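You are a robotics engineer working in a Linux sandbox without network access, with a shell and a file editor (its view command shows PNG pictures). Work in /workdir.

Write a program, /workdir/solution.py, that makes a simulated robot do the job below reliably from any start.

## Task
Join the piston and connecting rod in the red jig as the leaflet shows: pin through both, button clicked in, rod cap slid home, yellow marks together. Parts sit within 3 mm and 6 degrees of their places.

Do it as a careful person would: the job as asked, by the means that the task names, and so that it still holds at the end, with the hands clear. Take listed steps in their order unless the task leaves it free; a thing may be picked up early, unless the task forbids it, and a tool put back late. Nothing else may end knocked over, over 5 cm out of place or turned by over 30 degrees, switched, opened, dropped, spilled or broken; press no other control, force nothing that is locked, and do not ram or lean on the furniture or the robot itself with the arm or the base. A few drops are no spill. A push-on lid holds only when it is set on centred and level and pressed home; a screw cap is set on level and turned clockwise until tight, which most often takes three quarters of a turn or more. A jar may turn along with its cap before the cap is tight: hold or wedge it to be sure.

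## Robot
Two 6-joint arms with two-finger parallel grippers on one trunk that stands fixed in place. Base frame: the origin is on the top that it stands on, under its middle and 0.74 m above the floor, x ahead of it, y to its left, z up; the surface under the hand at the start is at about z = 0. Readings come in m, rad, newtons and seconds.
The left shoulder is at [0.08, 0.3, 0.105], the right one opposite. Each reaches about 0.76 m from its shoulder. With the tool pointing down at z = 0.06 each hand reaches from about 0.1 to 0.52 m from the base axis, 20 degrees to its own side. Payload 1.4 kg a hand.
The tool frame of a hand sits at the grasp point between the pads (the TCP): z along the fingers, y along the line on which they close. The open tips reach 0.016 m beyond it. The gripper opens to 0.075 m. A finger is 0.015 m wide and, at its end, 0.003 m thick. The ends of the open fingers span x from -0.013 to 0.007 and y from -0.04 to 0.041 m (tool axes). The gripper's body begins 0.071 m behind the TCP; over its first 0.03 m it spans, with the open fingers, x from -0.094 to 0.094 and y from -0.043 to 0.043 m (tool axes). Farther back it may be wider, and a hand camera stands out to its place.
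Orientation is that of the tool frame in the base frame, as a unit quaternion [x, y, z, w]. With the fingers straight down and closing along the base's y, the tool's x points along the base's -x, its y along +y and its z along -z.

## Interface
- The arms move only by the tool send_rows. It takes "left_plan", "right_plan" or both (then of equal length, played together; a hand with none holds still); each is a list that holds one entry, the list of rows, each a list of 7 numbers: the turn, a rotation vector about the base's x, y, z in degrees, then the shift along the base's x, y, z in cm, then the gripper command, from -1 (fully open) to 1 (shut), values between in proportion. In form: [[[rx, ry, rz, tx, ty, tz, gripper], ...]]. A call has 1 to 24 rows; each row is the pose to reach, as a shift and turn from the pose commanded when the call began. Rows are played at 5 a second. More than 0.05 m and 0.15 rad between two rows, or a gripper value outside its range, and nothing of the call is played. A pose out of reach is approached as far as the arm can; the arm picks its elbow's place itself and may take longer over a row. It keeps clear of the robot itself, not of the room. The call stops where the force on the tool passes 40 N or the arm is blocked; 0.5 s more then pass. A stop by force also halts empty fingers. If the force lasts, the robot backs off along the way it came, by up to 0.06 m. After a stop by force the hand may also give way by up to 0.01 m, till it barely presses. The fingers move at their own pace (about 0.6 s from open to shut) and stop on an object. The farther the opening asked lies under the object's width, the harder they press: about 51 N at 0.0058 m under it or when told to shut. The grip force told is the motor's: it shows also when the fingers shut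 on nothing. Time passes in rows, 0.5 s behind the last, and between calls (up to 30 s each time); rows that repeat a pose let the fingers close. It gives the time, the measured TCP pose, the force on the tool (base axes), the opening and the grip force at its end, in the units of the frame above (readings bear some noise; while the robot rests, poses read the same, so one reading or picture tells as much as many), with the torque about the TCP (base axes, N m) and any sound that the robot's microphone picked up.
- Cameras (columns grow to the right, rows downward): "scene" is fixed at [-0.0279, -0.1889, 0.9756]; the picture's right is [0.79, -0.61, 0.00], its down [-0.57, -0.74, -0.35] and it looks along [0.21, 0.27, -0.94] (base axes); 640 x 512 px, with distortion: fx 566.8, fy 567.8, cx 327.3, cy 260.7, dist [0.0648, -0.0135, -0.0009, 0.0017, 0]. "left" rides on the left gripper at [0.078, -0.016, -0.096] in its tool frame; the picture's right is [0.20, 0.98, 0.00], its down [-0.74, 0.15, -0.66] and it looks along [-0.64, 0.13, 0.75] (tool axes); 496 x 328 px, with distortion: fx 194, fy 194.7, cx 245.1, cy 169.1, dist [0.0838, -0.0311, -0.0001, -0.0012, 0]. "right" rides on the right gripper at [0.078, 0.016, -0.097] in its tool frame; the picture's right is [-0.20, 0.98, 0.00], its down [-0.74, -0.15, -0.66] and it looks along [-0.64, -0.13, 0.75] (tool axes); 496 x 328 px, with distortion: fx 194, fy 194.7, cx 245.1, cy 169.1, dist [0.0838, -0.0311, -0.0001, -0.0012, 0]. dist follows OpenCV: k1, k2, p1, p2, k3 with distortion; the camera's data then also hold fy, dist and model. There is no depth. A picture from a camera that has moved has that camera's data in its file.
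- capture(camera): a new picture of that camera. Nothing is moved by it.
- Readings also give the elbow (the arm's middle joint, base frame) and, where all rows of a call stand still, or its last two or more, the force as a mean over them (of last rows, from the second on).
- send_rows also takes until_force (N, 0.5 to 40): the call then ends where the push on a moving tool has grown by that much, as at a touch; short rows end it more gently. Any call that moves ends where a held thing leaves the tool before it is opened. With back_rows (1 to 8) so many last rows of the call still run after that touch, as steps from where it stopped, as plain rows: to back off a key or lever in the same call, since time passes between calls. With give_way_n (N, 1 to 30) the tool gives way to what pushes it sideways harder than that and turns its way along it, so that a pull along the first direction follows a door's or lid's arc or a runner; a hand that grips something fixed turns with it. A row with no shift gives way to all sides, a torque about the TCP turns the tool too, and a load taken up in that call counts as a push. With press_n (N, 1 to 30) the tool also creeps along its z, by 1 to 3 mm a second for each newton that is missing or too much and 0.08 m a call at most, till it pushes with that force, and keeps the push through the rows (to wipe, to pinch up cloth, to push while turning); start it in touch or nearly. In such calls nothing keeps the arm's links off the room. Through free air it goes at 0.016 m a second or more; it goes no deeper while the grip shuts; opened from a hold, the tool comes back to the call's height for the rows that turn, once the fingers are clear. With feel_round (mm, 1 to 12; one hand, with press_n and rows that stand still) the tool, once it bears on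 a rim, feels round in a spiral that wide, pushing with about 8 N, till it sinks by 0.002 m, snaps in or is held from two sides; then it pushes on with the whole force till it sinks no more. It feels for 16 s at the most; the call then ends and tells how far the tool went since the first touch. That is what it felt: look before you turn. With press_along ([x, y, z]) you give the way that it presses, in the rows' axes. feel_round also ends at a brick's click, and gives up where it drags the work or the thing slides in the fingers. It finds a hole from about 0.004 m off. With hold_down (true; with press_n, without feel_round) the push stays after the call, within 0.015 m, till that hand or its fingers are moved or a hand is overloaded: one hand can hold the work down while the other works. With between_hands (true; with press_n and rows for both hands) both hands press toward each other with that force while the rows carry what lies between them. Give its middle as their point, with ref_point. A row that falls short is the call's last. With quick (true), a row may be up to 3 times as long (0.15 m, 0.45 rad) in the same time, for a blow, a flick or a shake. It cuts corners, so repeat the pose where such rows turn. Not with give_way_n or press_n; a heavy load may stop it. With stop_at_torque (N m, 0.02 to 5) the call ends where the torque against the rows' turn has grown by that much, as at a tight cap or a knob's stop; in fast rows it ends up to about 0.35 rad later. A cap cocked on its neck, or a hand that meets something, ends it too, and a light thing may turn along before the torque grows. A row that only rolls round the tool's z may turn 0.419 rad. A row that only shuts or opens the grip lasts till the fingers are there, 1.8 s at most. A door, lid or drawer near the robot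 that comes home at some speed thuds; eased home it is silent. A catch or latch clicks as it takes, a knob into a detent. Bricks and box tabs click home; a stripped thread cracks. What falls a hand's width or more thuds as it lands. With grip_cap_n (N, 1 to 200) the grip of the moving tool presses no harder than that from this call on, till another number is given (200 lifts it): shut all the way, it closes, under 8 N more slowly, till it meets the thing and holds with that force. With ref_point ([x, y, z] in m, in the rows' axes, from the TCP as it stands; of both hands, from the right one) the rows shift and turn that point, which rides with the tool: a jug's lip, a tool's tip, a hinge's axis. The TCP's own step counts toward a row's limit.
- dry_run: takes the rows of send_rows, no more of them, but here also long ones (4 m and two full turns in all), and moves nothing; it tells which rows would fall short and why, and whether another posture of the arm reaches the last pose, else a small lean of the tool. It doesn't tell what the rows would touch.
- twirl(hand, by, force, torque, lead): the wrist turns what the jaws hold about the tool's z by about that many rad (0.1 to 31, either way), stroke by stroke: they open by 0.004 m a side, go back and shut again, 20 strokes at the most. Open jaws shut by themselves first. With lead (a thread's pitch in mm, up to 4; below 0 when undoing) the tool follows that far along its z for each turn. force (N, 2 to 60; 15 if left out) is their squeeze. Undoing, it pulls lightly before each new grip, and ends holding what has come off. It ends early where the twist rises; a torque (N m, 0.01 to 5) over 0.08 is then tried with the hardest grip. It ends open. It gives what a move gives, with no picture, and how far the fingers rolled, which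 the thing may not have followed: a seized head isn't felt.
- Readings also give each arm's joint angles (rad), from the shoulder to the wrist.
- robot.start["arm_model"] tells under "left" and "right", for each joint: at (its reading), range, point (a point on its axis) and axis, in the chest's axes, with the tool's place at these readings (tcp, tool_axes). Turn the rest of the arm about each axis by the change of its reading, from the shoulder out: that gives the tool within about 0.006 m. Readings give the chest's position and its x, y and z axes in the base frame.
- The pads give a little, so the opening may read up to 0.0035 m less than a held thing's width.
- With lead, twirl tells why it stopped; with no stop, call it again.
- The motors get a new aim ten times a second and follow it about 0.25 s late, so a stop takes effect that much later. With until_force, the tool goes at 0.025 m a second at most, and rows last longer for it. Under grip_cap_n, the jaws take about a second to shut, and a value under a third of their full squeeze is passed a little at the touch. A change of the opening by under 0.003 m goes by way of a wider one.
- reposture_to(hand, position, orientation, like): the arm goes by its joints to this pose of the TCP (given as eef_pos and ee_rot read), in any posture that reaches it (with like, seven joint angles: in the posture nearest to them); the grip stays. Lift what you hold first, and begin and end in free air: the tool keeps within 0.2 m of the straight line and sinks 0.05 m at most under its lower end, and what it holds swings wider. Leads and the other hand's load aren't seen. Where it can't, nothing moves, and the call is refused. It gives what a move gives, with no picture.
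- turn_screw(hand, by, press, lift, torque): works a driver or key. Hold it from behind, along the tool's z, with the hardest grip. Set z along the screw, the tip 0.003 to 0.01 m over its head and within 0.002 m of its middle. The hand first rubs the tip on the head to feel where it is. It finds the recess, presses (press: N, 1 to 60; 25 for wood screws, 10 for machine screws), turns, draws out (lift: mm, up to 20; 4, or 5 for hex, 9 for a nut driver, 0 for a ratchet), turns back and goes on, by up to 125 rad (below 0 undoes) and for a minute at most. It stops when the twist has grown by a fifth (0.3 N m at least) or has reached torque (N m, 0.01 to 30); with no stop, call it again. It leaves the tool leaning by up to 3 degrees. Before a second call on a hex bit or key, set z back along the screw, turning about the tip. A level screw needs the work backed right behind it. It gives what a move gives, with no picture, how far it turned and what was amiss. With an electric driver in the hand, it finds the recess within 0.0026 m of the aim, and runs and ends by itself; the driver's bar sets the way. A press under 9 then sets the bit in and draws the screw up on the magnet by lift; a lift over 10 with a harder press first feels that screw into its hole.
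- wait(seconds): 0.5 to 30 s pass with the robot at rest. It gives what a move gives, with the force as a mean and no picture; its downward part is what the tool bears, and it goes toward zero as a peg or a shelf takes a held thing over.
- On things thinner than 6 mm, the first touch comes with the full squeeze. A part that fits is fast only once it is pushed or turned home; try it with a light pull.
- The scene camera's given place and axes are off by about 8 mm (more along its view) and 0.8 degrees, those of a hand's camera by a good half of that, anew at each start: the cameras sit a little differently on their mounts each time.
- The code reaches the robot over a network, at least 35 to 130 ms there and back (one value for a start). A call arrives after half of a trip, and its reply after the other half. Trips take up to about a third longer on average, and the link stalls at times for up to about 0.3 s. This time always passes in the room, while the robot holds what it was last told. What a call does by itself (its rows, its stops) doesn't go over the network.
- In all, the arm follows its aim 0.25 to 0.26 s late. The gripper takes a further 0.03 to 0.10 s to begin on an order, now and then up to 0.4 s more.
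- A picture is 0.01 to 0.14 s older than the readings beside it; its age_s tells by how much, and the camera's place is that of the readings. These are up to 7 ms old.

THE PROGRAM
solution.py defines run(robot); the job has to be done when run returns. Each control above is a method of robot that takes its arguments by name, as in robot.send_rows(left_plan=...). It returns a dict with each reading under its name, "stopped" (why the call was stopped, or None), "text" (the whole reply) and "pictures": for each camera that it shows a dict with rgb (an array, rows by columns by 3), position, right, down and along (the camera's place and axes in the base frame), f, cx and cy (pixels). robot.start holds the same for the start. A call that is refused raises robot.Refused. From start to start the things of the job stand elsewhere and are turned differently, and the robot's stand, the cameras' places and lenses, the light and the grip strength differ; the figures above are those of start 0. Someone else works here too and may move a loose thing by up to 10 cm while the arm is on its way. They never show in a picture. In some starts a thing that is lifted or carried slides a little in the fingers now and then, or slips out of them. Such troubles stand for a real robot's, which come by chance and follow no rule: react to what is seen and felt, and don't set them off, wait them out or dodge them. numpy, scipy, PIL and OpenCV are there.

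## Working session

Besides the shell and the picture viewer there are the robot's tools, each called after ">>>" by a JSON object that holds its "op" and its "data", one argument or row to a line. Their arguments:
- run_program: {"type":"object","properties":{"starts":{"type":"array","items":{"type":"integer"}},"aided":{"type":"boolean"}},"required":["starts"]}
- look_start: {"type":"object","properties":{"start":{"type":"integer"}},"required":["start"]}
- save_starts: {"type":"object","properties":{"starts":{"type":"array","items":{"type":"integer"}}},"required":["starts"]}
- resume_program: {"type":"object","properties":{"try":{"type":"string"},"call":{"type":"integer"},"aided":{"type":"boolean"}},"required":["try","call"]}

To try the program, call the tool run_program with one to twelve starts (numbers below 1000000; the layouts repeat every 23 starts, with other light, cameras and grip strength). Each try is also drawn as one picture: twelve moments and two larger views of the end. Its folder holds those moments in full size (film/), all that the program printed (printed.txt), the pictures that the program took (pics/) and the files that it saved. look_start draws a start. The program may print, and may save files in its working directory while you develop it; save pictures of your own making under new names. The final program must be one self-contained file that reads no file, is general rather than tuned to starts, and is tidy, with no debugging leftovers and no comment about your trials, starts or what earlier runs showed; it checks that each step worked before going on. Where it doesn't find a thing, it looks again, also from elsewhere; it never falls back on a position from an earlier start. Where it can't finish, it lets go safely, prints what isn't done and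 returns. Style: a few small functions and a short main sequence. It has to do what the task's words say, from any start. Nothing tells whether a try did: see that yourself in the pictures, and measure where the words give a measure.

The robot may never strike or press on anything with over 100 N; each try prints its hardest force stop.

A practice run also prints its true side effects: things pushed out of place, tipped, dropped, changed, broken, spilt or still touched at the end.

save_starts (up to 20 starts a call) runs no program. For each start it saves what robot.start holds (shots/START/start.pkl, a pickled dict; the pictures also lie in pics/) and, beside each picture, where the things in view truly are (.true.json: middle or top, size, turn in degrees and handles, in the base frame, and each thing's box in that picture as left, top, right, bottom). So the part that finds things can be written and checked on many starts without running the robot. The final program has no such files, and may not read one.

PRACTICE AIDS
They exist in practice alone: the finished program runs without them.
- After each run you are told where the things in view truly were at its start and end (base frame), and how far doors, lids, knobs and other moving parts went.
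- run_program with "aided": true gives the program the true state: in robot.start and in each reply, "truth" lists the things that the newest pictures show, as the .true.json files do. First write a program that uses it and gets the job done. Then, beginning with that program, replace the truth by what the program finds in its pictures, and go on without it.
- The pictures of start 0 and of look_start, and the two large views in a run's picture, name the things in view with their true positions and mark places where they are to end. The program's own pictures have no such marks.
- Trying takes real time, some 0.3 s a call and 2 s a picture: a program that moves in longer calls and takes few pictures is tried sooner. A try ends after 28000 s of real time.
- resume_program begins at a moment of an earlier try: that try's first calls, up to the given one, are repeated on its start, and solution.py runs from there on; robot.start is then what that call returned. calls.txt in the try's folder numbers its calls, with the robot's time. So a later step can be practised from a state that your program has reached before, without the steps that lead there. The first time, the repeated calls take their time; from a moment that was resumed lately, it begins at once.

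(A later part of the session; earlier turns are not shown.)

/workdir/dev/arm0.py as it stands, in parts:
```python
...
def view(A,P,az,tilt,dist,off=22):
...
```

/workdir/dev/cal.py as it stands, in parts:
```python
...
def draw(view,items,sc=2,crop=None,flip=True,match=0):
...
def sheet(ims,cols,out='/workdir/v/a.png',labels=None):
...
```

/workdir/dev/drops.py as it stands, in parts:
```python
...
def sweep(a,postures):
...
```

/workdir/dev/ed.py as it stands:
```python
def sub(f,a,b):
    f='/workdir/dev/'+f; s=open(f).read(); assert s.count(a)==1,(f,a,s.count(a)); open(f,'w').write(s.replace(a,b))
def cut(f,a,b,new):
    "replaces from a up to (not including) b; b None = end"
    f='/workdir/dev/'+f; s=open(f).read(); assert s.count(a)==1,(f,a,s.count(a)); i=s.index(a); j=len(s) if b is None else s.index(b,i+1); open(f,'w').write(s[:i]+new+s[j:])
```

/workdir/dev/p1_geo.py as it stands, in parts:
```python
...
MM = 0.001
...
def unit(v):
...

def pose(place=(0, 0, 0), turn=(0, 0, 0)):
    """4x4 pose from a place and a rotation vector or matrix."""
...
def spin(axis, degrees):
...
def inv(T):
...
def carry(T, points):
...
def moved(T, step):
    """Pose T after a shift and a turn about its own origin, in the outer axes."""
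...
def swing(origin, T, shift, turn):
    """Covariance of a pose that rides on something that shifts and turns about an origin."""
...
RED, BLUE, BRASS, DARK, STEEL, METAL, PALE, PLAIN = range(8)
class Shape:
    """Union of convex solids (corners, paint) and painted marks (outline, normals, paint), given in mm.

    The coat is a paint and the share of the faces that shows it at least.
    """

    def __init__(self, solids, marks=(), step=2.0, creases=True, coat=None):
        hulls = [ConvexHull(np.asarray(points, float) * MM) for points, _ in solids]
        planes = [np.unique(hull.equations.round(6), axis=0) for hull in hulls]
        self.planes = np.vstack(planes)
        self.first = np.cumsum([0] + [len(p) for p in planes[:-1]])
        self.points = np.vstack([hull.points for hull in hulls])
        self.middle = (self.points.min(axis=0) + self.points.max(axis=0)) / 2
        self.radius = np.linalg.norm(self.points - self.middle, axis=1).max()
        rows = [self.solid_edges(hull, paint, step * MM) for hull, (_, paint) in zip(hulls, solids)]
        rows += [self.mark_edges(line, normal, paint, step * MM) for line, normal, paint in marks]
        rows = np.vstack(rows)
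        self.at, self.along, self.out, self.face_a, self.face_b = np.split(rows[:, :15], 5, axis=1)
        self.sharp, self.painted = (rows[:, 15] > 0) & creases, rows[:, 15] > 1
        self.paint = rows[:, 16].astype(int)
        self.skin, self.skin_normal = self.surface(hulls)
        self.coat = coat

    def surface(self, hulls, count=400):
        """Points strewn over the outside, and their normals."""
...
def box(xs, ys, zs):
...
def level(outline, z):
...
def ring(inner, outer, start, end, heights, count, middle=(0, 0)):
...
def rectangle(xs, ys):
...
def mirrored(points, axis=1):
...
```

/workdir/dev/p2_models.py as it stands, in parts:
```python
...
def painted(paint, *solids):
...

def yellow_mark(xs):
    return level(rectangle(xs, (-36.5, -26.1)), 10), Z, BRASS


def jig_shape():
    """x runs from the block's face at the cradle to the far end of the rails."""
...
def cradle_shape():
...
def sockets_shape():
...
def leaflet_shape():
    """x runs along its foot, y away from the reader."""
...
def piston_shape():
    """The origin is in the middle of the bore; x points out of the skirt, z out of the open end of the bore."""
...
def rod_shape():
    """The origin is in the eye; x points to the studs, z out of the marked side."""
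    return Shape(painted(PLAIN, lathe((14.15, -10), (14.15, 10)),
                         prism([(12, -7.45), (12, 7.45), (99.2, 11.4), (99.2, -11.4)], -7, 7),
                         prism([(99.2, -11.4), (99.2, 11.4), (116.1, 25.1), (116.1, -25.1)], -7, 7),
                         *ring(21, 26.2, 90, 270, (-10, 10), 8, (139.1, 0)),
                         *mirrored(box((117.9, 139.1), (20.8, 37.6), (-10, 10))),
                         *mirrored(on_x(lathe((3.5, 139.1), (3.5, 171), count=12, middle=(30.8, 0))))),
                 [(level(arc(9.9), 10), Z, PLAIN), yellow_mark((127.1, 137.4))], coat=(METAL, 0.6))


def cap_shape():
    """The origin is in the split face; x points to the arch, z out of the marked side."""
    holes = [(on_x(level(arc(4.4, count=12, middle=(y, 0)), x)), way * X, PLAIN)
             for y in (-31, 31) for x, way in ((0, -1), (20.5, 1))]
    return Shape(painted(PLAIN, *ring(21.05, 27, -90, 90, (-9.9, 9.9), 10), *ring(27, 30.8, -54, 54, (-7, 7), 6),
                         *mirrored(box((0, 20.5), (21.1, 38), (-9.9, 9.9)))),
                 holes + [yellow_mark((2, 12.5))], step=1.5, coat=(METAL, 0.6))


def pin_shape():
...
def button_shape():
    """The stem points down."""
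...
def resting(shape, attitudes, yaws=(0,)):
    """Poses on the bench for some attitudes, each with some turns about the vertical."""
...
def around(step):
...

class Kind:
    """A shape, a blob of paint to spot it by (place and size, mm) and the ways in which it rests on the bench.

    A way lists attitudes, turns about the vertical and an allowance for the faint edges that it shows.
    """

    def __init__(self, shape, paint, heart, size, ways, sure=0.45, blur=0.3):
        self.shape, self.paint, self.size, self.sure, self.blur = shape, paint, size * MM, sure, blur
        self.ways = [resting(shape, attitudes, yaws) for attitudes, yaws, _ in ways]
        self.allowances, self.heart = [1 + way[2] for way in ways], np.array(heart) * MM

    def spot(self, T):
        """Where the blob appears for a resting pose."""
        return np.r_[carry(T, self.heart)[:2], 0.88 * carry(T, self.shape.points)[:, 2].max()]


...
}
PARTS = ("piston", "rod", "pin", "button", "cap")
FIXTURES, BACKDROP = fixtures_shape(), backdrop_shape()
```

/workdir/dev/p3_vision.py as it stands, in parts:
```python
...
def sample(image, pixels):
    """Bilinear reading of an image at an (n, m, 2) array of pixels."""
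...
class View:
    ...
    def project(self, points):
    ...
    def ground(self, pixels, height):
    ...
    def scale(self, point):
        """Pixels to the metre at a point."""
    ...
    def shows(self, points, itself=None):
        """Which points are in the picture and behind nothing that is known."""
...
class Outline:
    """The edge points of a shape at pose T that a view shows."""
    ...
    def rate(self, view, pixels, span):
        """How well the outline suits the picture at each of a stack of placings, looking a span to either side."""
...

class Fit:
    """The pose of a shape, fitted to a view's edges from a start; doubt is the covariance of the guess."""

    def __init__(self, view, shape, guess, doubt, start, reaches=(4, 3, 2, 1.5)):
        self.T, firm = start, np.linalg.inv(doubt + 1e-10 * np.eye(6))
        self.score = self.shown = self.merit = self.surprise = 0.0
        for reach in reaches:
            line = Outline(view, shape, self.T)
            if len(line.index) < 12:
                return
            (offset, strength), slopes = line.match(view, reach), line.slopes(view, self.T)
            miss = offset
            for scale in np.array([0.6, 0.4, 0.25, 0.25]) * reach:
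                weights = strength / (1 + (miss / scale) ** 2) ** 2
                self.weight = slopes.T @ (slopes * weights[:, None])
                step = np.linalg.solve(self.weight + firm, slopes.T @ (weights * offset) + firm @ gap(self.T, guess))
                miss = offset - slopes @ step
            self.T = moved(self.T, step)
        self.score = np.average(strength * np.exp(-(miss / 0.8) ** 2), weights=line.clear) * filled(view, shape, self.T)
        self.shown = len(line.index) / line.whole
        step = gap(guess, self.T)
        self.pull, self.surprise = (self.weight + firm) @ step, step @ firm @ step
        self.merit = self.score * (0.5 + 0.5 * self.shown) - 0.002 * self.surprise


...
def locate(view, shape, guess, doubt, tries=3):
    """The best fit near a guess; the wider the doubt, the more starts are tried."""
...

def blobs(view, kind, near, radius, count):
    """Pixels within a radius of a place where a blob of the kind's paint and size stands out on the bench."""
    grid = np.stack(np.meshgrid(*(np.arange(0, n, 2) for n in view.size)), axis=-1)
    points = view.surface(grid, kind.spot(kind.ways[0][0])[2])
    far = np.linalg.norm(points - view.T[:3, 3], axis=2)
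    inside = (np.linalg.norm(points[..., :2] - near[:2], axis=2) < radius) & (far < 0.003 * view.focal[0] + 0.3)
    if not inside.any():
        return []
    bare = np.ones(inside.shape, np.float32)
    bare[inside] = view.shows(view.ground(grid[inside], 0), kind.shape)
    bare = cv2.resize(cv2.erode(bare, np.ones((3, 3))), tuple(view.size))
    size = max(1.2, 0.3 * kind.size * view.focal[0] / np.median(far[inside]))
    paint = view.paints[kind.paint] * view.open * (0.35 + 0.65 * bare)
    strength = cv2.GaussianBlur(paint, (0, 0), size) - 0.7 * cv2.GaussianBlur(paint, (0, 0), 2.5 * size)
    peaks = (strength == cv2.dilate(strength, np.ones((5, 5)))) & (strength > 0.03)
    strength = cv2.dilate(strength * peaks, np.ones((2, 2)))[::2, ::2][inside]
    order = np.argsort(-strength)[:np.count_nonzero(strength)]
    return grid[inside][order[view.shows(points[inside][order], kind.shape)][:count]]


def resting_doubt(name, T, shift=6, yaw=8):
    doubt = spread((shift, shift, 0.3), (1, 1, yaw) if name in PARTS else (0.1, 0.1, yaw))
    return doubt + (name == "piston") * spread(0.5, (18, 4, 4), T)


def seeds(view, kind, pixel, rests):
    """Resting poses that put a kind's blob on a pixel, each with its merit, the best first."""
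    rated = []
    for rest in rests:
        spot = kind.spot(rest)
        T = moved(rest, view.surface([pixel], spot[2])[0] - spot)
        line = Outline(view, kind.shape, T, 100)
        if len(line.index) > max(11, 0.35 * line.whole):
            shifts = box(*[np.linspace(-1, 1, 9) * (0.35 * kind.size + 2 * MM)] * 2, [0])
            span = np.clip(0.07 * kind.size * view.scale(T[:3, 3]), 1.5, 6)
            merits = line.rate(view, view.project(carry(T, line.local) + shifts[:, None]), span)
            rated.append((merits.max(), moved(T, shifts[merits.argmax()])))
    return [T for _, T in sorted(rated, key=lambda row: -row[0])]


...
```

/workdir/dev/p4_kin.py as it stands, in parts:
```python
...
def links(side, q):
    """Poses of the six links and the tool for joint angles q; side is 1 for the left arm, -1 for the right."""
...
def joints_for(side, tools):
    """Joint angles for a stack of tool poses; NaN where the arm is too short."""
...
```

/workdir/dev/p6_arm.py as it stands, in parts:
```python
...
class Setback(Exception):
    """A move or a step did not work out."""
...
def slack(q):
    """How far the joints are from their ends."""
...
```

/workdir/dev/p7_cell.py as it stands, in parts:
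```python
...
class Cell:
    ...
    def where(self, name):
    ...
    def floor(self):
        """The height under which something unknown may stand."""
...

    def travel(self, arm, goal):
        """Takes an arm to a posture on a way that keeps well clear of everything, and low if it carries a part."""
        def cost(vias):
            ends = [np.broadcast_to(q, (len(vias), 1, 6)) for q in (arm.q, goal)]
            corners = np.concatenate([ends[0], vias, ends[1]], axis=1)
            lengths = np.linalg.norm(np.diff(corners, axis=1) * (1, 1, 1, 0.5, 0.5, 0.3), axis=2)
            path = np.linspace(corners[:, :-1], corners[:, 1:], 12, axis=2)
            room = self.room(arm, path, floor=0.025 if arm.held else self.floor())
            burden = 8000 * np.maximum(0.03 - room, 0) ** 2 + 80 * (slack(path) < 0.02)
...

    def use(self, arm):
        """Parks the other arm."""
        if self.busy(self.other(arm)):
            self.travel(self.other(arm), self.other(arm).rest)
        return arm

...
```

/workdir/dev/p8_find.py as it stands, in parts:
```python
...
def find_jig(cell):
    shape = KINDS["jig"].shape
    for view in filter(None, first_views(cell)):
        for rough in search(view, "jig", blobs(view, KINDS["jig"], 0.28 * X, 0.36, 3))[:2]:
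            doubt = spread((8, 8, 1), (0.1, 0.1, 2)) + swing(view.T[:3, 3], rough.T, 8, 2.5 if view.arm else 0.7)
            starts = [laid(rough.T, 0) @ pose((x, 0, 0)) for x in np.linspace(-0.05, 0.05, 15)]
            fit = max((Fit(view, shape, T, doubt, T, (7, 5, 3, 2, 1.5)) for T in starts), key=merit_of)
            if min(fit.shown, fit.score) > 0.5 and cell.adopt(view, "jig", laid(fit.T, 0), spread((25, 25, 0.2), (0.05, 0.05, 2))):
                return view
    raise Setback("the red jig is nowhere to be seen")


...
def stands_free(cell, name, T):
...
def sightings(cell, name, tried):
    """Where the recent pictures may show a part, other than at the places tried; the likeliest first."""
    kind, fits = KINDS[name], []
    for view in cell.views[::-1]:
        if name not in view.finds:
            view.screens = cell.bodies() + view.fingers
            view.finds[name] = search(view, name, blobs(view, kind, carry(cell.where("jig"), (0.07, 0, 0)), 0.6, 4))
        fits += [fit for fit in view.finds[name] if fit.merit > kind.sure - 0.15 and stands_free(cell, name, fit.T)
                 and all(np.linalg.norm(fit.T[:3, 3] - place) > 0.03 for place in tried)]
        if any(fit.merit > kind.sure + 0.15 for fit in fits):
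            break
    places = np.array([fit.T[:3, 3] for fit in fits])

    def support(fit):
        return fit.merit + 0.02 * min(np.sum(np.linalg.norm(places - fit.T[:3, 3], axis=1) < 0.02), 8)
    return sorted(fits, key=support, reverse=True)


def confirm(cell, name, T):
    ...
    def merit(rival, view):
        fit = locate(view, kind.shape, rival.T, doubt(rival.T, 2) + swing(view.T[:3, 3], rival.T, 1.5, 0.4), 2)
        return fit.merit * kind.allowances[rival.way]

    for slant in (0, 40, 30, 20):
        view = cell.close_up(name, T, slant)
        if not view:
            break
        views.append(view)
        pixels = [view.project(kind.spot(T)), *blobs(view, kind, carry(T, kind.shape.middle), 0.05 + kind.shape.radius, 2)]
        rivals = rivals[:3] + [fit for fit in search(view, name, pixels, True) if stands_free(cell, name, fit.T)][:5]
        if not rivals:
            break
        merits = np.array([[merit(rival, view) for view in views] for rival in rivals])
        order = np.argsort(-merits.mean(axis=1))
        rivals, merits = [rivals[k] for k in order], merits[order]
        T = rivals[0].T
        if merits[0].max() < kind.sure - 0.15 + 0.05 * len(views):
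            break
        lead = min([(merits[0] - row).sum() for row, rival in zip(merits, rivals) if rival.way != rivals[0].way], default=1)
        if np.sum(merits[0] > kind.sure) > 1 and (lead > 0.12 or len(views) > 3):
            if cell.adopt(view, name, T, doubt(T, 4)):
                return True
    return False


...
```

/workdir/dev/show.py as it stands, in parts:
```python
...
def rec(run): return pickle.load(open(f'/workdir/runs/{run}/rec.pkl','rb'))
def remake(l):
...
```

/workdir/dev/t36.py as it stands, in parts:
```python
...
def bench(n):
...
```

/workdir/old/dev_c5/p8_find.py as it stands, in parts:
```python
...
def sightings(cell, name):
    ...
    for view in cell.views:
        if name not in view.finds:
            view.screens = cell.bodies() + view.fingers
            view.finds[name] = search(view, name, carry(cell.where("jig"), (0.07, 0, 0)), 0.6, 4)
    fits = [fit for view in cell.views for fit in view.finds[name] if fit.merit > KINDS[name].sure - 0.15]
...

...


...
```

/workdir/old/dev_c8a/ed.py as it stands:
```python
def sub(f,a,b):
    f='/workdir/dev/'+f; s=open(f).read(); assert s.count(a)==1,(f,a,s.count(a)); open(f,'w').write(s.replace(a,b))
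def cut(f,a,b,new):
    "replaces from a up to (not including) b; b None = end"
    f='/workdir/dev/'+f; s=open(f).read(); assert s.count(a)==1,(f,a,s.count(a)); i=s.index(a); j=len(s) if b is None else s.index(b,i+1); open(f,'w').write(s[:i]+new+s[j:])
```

```bash
cd /workdir/dev; cat > /tmp/e.py <<'E'
from ed import *
cut('p7_cell.py','    def travel(self, arm, goal):','    def use(self, arm):','''    def way(self, arm, goal, lowness):
        """Postures that lead an arm to a goal, well clear of everything and, as far as asked, low."""
        def cost(vias):
            ends = [np.broadcast_to(q, (len(vias), 1, 6)) for q in (arm.q, goal)]
            corners = np.concatenate([ends[0], vias, ends[1]], axis=1)
            lengths = np.linalg.norm(np.diff(corners, axis=1) * (1, 1, 1, 0.5, 0.5, 0.3), axis=2)
            path = np.linspace(corners[:, :-1], corners[:, 1:], 12, axis=2)
            room = self.room(arm, path, floor=0.025 if arm.held else self.floor())
            burden = 8000 * np.maximum(0.03 - room, 0) ** 2 + 80 * (slack(path) < 0.02)
            burden += lowness * links(arm.side, path)[6][..., 2, 3] ** 2
            return (lengths * (1 + burden.mean(axis=2))).sum(axis=1), lengths.sum(axis=1)

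        def better(vias):
            vias = np.clip(np.where(np.isnan(vias), best, vias), LEAST + 0.1, MOST - 0.1)
            return min([*zip(cost(vias)[0], vias), (least, best)], key=lambda row: row[0])

        best = np.linspace(arm.q, goal, 4)[1:3]
        (least,), (length,) = cost(best[None])
        if least < 1.15 * length + 0.05:
            return [goal]
        lifts, tools = itertools.product((-0.03, 0, 0.03, 0.06), repeat=2), links(arm.side, best)[6]
        least, best = better(joints_for(arm.side, np.array([[*map(raised, tools, heights)] for heights in lifts])))
        for width in (0.5, 0.4, 0.3, 0.2, 0.15, 0.1, 0.06, 0.04):
            noise = DICE.normal(size=(24, 1, 6)) + DICE.normal(size=(24, 2, 6))
            least, best = better(best + width * noise * (0.7, 0.5, 0.5, 0.6, 0.4, 0.4))
        return [*best, goal]

    def travel(self, arm, goal):
        """Takes an arm to a posture; a part is carried low where there is room for that."""
        for lowness in np.array([100, 10, 0]) * bool(arm.held):
            corners = np.array([arm.q, *self.way(arm, goal, lowness)])
            room = self.room(arm, np.linspace(corners[:-1], corners[1:], 25, axis=1).reshape(-1, 6))
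            if room.min() > min(room[0], room[-1], 0.008) - 0.004:
                return arm.sweep(corners[1:])
        raise Setback(f"no clear way for the {arm.name} arm")

''')
E
./r /tmp/e.py; (./r t43.py 7 7 7 1 2 4 5 8 > /tmp/a.txt &  ./r t43.py 10 11 13 15 16 17 19 22 > /tmp/b.txt; wait); cat /tmp/a.txt /tmp/b.txt
```

```text
7: | pis 52/53 n30 r39 | rod 77/91 n13 r19 | pin 78/107 n24 r16 | but 75/105 n40 r-1 | cap 65/91 n17 r25
7: | pis 52/53 n30 r39 | rod 73/91 n13 r21 | pin 83/107 n24 r16 | but 77/125 n37 r-2 | cap 62/91 n18 r23
7: | pis 52/53 n30 r39 | rod 77/91 n12 r20 | pin 83/107 n25 r16 | but 87/107 n38 r-1 | cap 61/91 n18 r24
1: | pis 51/52 n30 r26 | rod 80/91 n13 r22 | pin 52/53 n30 r14 | but 62/76 n28 r20 | cap 70/91 n29 r25
2: | pis 60/67 n27 r24 | rod 64/91 n15 r19 | pin 63/107 n25 r16 | but 77/123 n19 r21 | cap 70/91 n27 r5
4: | pis 60/77 n45 r20 | rod 71/91 n12 r19 | pin 85/107 n24 r13 | but 61/75 n22 r23 | cap 67/91 n27 r13
5: | pis 59/63 n32 r23 | rod 77/91 n15 r20 | pin 54/58 n39 r30 | but 70/111 n44 r12 | cap 63/91 n13 r13
8: | pis 57/69 n35 r23 | rod 72/91 n15 r19 | pin 85/107 n18 r17 | but 64/77 n34 r19 | cap 63/91 n13 r25
piston [55.2 60.9 32.4 29.2  2.4]
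rod [74.1 91.  13.5 19.8  3. ]
pin [73.  94.2 26.1 17.1  2.8]
button [71.6 99.9 32.8 11.5  2.8]
cap [65.1 91.1 20.2 19.1  2.5]
10: | pis 61/70 n19 r23 | rod 72/117 n27 r8 | pin 51/52 n21 r12 | but 74/97 n47 r23 | cap 66/91 n30 r22
11: | pis 55/63 n38 r22 | rod 75/91 n12 r18 | pin 62/107 n24 r16 | but 69/123 n17 r20 | cap 67/82 n25 r18
13: | pis 60/63 n24 r24 | rod 74/91 n16 r20 | pin 55/59 n42 r24 | but 70/123 n31 r23 | cap 71/91 n20 r27
15: | pis 58/63 n22 r22 | rod 70/91 n13 r21 | pin 73/89 n33 r18 | but 66/77 n24 r19 | cap 71/91 n20 r23
16: | pis 56/63 n20 r17 | rod 85/98 n36 r17 | pin 84/107 n20 r16 | but 53/55 n21 r26 | cap 73/91 n21 r26
17: | pis 52/52 n21 r25 | rod 85/108 n16 r18 | pin 84/107 n16 r15 | but 92/123 n18 r20 | cap 67/91 n24 r28
19: | pis 61/63 n15 r24 | rod 75/91 n12 r20 | pin 63/83 n31 r18 | but 78/123 n22 r17 | cap 55/59 n21 r29
22: | pis 56/63 n21 r23 | rod 76/91 n12 r20 | pin 66/107 n25 r18 | but 94/123 n21 r7 | cap 74/91 n18 r23
piston [57.3 62.5 22.5 22.5  2.6]
rod [76.5 97.2 18.  17.7  3. ]
pin [67.1 88.9 26.5 17.2  3. ]
button [ 74.6 105.9  25.1  19.2   3. ]
cap [68.  86.  22.4 24.4  2.7]
```

```bash
cd /workdir/dev; cat > /tmp/x.py <<'E'
from t10 import *
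R=rec('024_start6'); ims=[]; lab=[]
for l in R['looks']:
    if l['call']<312 or l['cam']=='scene' or len(ims)>=8: continue
    v=remake(l); p=np.array([0.15,-0.099,0.014])
    if v.shows(p[None])[0] and v.scale(p)>800: ims.append(draw(v,[],4,(p,45))); lab.append(str(l['call']))
sheet(ims,4,labels=lab)
E
./r /tmp/x.py
```

```text
(no output)
```

View /workdir/v/a.png

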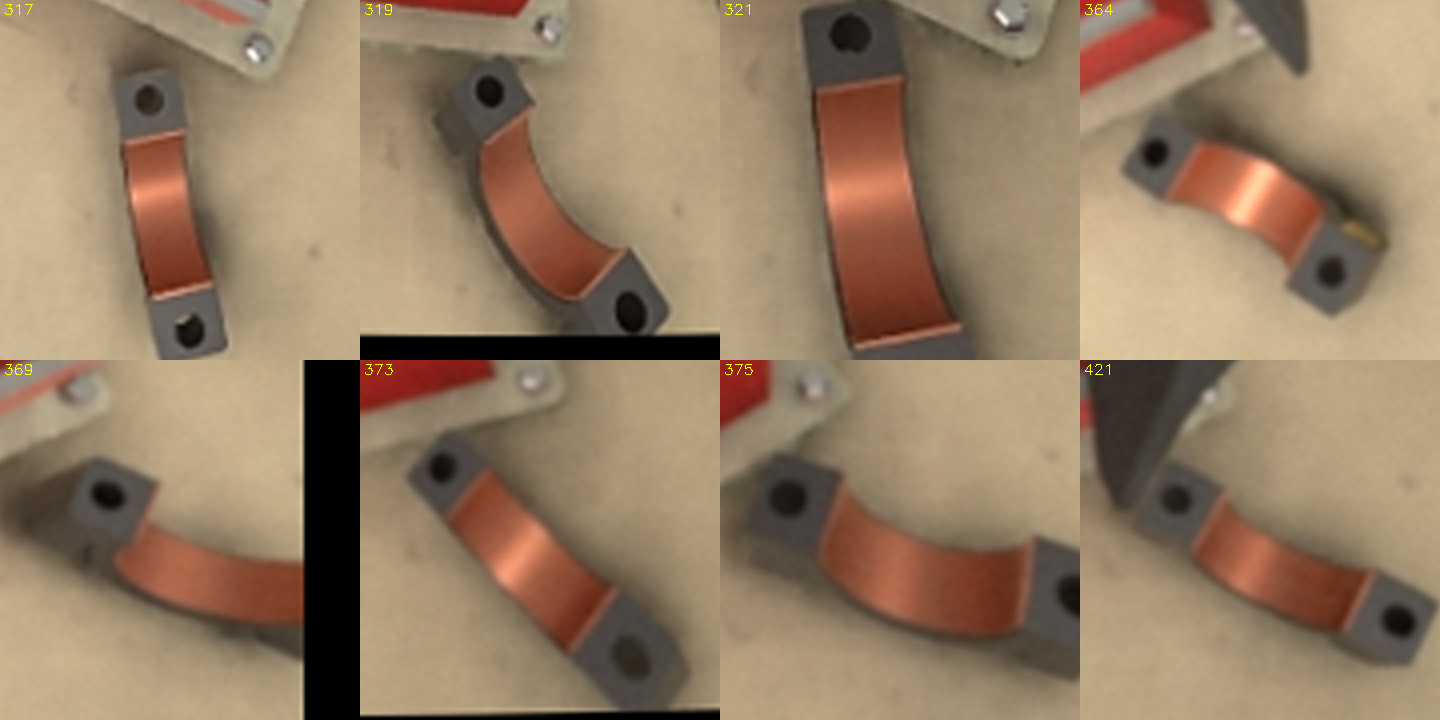

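```bash
cd /workdir/dev; cat > /tmp/e.py <<'E'
from ed import *
# ---- models
sub('p1_geo.py','''    The coat is a paint and the share of the faces that shows it at least.
    """

    def __init__(self, solids, marks=(), step=2.0, creases=True, coat=None):''','''    The coat is a paint and the share of the faces that shows it at least; the badge is the middle of a yellow mark.
    """

    def __init__(self, solids, marks=(), step=2.0, creases=True, coat=None, badge=None):''')
sub('p1_geo.py','        self.coat = coat\n','        self.coat, self.badge = coat, badge\n')
sub('p2_models.py','''def yellow_mark(xs):
    return level(rectangle(xs, (-36.5, -26.1)), 10), Z, BRASS
''','''ROD_MARK, CAP_MARK = (132.25, -31.3, 10), (7.25, -31.3, 10)


def yellow_mark(middle):
    return level(rectangle((-5.2, 5.2), (-5.2, 5.2)), 0) + middle, Z, BRASS
''')
sub('p2_models.py','yellow_mark((127.1, 137.4))], coat=(METAL, 0.6))','yellow_mark(ROD_MARK)], coat=(METAL, 0.6), badge=ROD_MARK)')
sub('p2_models.py','''    return Shape(painted(PLAIN, *ring(21.05, 27, -90, 90, (-9.9, 9.9), 10), *ring(27, 30.8, -54, 54, (-7, 7), 6),
                         *mirrored(box((0, 20.5), (21.1, 38), (-9.9, 9.9)))),
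                 holes + [yellow_mark((2, 12.5))], step=1.5, coat=(METAL, 0.6))
''','''    cap = Shape(painted(PLAIN, *ring(21.05, 27, -90, 90, (-9.9, 9.9), 10), *ring(27, 30.8, -54, 54, (-7, 7), 6),
                        *mirrored(box((0, 20.5), (21.1, 38), (-9.9, 9.9)))),
                holes + [yellow_mark(CAP_MARK)], step=1.5, coat=(METAL, 0.6), badge=CAP_MARK)
    unlined = np.linalg.norm(cap.skin[:, :2], axis=1) > 21.5 * MM
    cap.skin, cap.skin_normal = cap.skin[unlined], cap.skin_normal[unlined]
    return cap
''')
cut('p2_models.py','class Kind:','PARTS = (','''class Guise:
    """A blob of paint to spot a shape by (place and size, mm), and the ways of resting on the bench that show it.

    A way lists attitudes, turns about the vertical and a factor for how well a picture may be expected to suit it.
    """

    def __init__(self, shape, paint, heart, size, *ways):
        self.shape, self.paint, self.heart, self.size = shape, paint, np.array(heart) * MM, size * MM
        self.ways = [Way(resting(shape, attitudes, yaws), allowance) for attitudes, yaws, allowance in ways]

    def spot(self, T):
        """Where the blob appears for a resting pose."""
        return np.r_[carry(T, self.heart)[:2], 0.88 * carry(T, self.shape.points)[:, 2].max()]


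class Kind:
    """A shape, the score of a sure fit, how far a fit may be trusted (mm), and its guises."""

    def __init__(self, shape, sure, blur, *guises):
        self.shape, self.sure, self.blur, self.guises = shape, sure, blur, [Guise(shape, *guise) for guise in guises]


Way = collections.namedtuple("Way", "rests allowance")
FLAT = np.eye(4)
KINDS = {
    "jig": Kind(jig_shape(), 0.4, 0.3, (RED, (95, 0, 40), 90, ([FLAT], range(-170, -9, 4), 1))),
    "cradle": Kind(cradle_shape(), 0.25, 1.5),
    "sockets": Kind(sockets_shape(), 0.25, 1.0),
    "leaflet": Kind(leaflet_shape(), 0.4, 3.0),
    "piston": Kind(piston_shape(), 0.37, 0.3,
                   (METAL, (-5, 0, 8), 60, ([spin(X, -25), FLAT, spin(X, 25), spin(Y, 11)], around(20), 1),
                    ([spin(X, roll) for roll in (-105, -65, 65, 105, 140, 180, 220)], around(24), 1),
                    ([spin(Y, 90)], around(30), 1), ([spin(Y, -90)], around(20), 1))),
    "rod": Kind(rod_shape(), 0.43, 0.3, (BRASS, ROD_MARK, 10, ([FLAT], around(5), 1))),
    "pin": Kind(pin_shape(), 0.45, 0.3, (METAL, (0, 0, 0), 19, ([FLAT], [0], 1), ([spin(Y, 90)], range(0, 180, 15), 1))),
    "button": Kind(button_shape(), 0.45, 0.3,
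                   (BRASS, (0, 0, 2), 20, ([FLAT], [0], 1), ([spin(Y, 180)], [0], 1.36),
                    ([spin(Y, 90)], around(30), 1.2), ([spin(Y, 62)], around(30), 1.05))),
    "cap": Kind(cap_shape(), 0.45, 0.3, (BRASS, CAP_MARK, 10, ([FLAT], around(10), 1)),
                (METAL, (14, 0, 0), 42, *(([spin(axis, turn)], range(first, first + 180, 15), 0.88) for first in (0, 180)
                                          for axis, turn in ((X, 180), (X, 90), (X, -90), (Y, 90), (Y, -90))))),
}
''')
# ---- vision
sub('p3_vision.py','''class Fit:
''','''def marked(view, shape, T):
    """1 unless the side that is seen of a shape at pose T lacks the yellow mark, or has one that it should not."""
    sight = unit(carry(inv(T), view.T[:3, 3]) - shape.middle)
    if not shape.badge or abs(sight[2]) < 0.25:
        return 1.0
    points = carry(T, (box((-2, 2), (-2, 2), [0]) + shape.badge) * MM * np.sign((1, sight[2], sight[2])))
    yellow = sample(view.paints[BRASS], view.project(points)[None]).mean() > 0.2
    return 0.7 if view.shows(points, shape).all() and yellow != (sight[2] > 0) else 1.0


class Fit:
''')
cut('p3_vision.py','def blobs(view, kind, near, radius, count):','def resting_doubt','''def blobs(view, guise, near, radius, count):
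    """Pixels within a radius of a place where a blob of the guise's paint and size stands out on the bench."""
    grid = np.stack(np.meshgrid(*(np.arange(0, n, 2) for n in view.size)), axis=-1)
    points = view.surface(grid, guise.spot(guise.ways[0].rests[0])[2])
    far = np.linalg.norm(points - view.T[:3, 3], axis=2)
    inside = (np.linalg.norm(points[..., :2] - near[:2], axis=2) < radius) & (far < 0.003 * view.focal[0] + 0.3)
    if not inside.any():
        return []
    bare = np.ones(inside.shape, np.float32)
    bare[inside] = view.shows(view.ground(grid[inside], 0), guise.shape)
    bare = cv2.resize(cv2.erode(bare, np.ones((3, 3))), tuple(view.size))
    size = max(1.2, 0.3 * guise.size * view.focal[0] / np.median(far[inside]))
    paint = view.paints[guise.paint] * view.open * (0.35 + 0.65 * bare)
    strength = cv2.GaussianBlur(paint, (0, 0), size) - 0.7 * cv2.GaussianBlur(paint, (0, 0), 2.5 * size)
    peaks = (strength == cv2.dilate(strength, np.ones((5, 5)))) & (strength > 0.03)
    strength = cv2.dilate(strength * peaks, np.ones((2, 2)))[::2, ::2][inside]
    order = np.argsort(-strength)[:np.count_nonzero(strength)]
    return list(grid[inside][order[view.shows(points[inside][order], guise.shape)][:count]])


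''')
cut('p3_vision.py','def seeds(view, kind, pixel, rests):',None,'''def seeds(view, guise, pixel, rests):
    """Resting poses that put a guise's blob on a pixel, the best first."""
    rated = []
    for rest in rests:
        spot = guise.spot(rest)
        T = moved(rest, view.surface([pixel], spot[2])[0] - spot)
        line = Outline(view, guise.shape, T, 100)
        if len(line.index) > max(11, 0.35 * line.whole):
            shifts = box(*[np.linspace(-1, 1, 9) * (0.35 * guise.size + 2 * MM)] * 2, [0])
            merits = line.rate(view, view.project(carry(T, line.local) + shifts[:, None]), guise_span(view, guise, T))
            rated.append((merits.max(), moved(T, shifts[merits.argmax()])))
    return [T for _, T in sorted(rated, key=lambda row: -row[0])]


def guise_span(view, guise, T):
    return np.clip(0.07 * guise.size * view.scale(T[:3, 3]), 1.5, 6)


def best_rest(view, name, guise, way, pixel, thorough):
    """The best fit of a thing that rests in a given way with its blob at a pixel, if there is any."""
    fits = []
    for T in seeds(view, guise, pixel, way.rests)[:5 if thorough or len(guise.ways) == 1 else 3]:
        doubt, span = resting_doubt(name, T) + swing(view.T[:3, 3], T, 1.5, 0.4), guise_span(view, guise, T)
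        fits.append(Fit(view, guise.shape, T, doubt, T, (2 * span + 2, span + 2, 3, 2, 1.5)))
        fits += [locate(view, guise.shape, T, doubt, 2)] if thorough else []
    for fit in sorted(fits, key=merit_of)[-1:]:
        fit.way, fit.merit = way, fit.merit * way.allowance * marked(view, guise.shape, fit.T)
        yield fit


def search(view, name, near, radius, count, guess=None):
    """Fits of a thing that rests near a place, for some blobs and each way to rest; more thorough round a guess."""
    fits = []
    for guise in KINDS[name].guises:
        pixels = blobs(view, guise, near, radius, count) + ([] if guess is None else [view.project(guise.spot(guess))])
        for pixel, way in itertools.product(pixels, guise.ways):
            fits += best_rest(view, name, guise, way, pixel, guess is not None)
    return sorted(fits, key=merit_of, reverse=True)
''')
# ---- find
sub('p8_find.py','search(view, "jig", blobs(view, KINDS["jig"], 0.28 * X, 0.36, 3))','search(view, "jig", 0.28 * X, 0.36, 3)')
sub('p8_find.py','search(view, name, blobs(view, kind, carry(cell.where("jig"), (0.07, 0, 0)), 0.6, 4))','search(view, name, carry(cell.where("jig"), (0.07, 0, 0)), 0.6, 4)')
sub('p8_find.py','return fit.merit * kind.allowances[rival.way]','return fit.merit * rival.way.allowance * marked(view, kind.shape, fit.T)')
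sub('p8_find.py','''        pixels = [view.project(kind.spot(T)), *blobs(view, kind, carry(T, kind.shape.middle), 0.05 + kind.shape.radius, 2)]
        rivals = rivals[:3] + [fit for fit in search(view, name, pixels, True) if stands_free(cell, name, fit.T)][:5]
''','''        fits = search(view, name, carry(T, kind.shape.middle), 0.05 + kind.shape.radius, 2, T)
        rivals = rivals[:3] + [fit for fit in fits if stands_free(cell, name, fit.T)][:5]
''')
sub('p8_find.py','''if rival.way != rivals[0].way]''','''if rival.way is not rivals[0].way]''')
E
./r /tmp/e.py; ./r -c "import rec"; cat t37.py; grep -n "search(\|blobs(" t10.py t21.py
```

```text
"t37 step parts : recall of the global search on parts that rest on the bench"
from t10 import *
f='/workdir/dev/views.pkl'
if not os.path.exists(f):
    V=[]
    for g in sorted(glob.glob('/workdir/runs/0[12][0-9]_start*/rec.pkl')):
        run=g.split('/')[-2]
        if int(run[:3])<18: continue
        L=[l for l in rec(run)['looks'] if 'jig' in l['things'] and l['call']<60]
        V+=[(run,{a:b for a,b in l.items() if a not in('mean','fits')}) for l in L[1::3]+[l for l in L if l['cam']=='scene'][-1:]]
    pickle.dump(V,open(f,'wb'))
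V=pickle.load(open(f,'rb'))
def recall(n,step=1):
    k=KINDS[n]; A=[];F=[]; t0=time.time()
    for run,l in V[::step]:
        v=remake(l); v.screens=[s for s in v.screens if s[0] is not k.shape]; t=tru(l,n); best=0; other=0
        for f in search(v,n,blobs(v,k,carry(l['things']['jig'],[.07,0,0]),.6,4)):
            free=np.mean(np.min([s_.distance(carry(inv(B_),carry(f.T,k.shape.at[::5]))) for s_,B_ in v.screens],axis=0)<-2*MM)<.12
            if not free: continue
            if t and np.linalg.norm(carry(f.T,k.shape.middle)-t['centre'])<.03: best=max(best,f.merit)
            else: other=max(other,f.merit)
        F.append(other)
        if t and v.shows(np.array([t['centre']])+[0,0,.01])[0] and v.scale(np.array(t['centre']))>450: A.append((best,best>other,run,l['call']))
    print(n,'true',len(A),np.percentile([a[0] for a in A],[10,25,50,75]).round(2),'first',round(np.mean([a[1] for a in A]),2),'false',np.percentile(F,[50,90,97,100]).round(2),f'{(time.time()-t0)/len(F):.1f}s',flush=True)
    return A
if __name__=='__main__':
    for n in sys.argv[2:]: recall(n,int(sys.argv[1]))
t10.py:16:            F=search(v,n,carry(l['things']['jig'],[.07,0,0]),.55); t=tru(l,n)
t21.py:21:            for r in search(v,'jig',blobs(v,KINDS['jig'],.28*X,.36,3))[:1]:
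```

```bash
cd /workdir; ls dev; wc -l dev/p[0-9]*.py; cat solution.py; cat dev/build.sh
```

```text
__pycache__
arm0.py
bench.pkl
build.sh
cal.py
crop.py
drops.py
ds.py
ed.py
jig.pkl
jigs
kin.py
lib.py
m3.py
m4.py
m_fin.py
m_jig.py
m_parts.py
m_parts2.py
mont.py
p1_geo.py
p2_models.py
p3_vision.py
p4_kin.py
p5_belief.py
p6_arm.py
p7_cell.py
p8_find.py
p9_plan.py
p9y_hand.py
p9z_job.py
pis.pkl
plot.py
r
rec.py
replay.py
seg.sh
sheet.py
show.py
sum.sh
t1.py
t10.py
t11.py
t12.py
t13.py
t14.py
t15.py
t16.py
t17.py
t18.py
t19.py
t2.py
t20.py
t21.py
t22.py
t23.py
t24.py
t25.py
t26.py
t27.py
t28.py
t29.py
t3.py
t30.py
t31.py
t32.py
t33.py
t34.py
t35.py
t36.py
t37.py
t38.py
t39.py
t4.py
t40.py
t41.py
t42.py
t43.py
t5.py
t6.py
t7.py
t8.py
t9.py
views.pkl
  240 dev/p1_geo.py
  178 dev/p2_models.py
  293 dev/p3_vision.py
   93 dev/p4_kin.py
   49 dev/p5_belief.py
  184 dev/p6_arm.py
  254 dev/p7_cell.py
  160 dev/p8_find.py
  174 dev/p9_plan.py
  192 dev/p9y_hand.py
  248 dev/p9z_job.py
 2065 total
import sys; sys.path.insert(0,'/workdir/dev')
from drops import *
run=guarded(lib.run)
#!/bin/bash
# build.sh final|dev
if [ "$1" = final ]; then cat /workdir/dev/p[0-9]*.py > /workdir/solution.py
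else printf "import sys; sys.path.insert(0,'/workdir/dev')\nfrom rec import *\nrun=guarded(lib.run)\n" > /workdir/solution.py; fi
```

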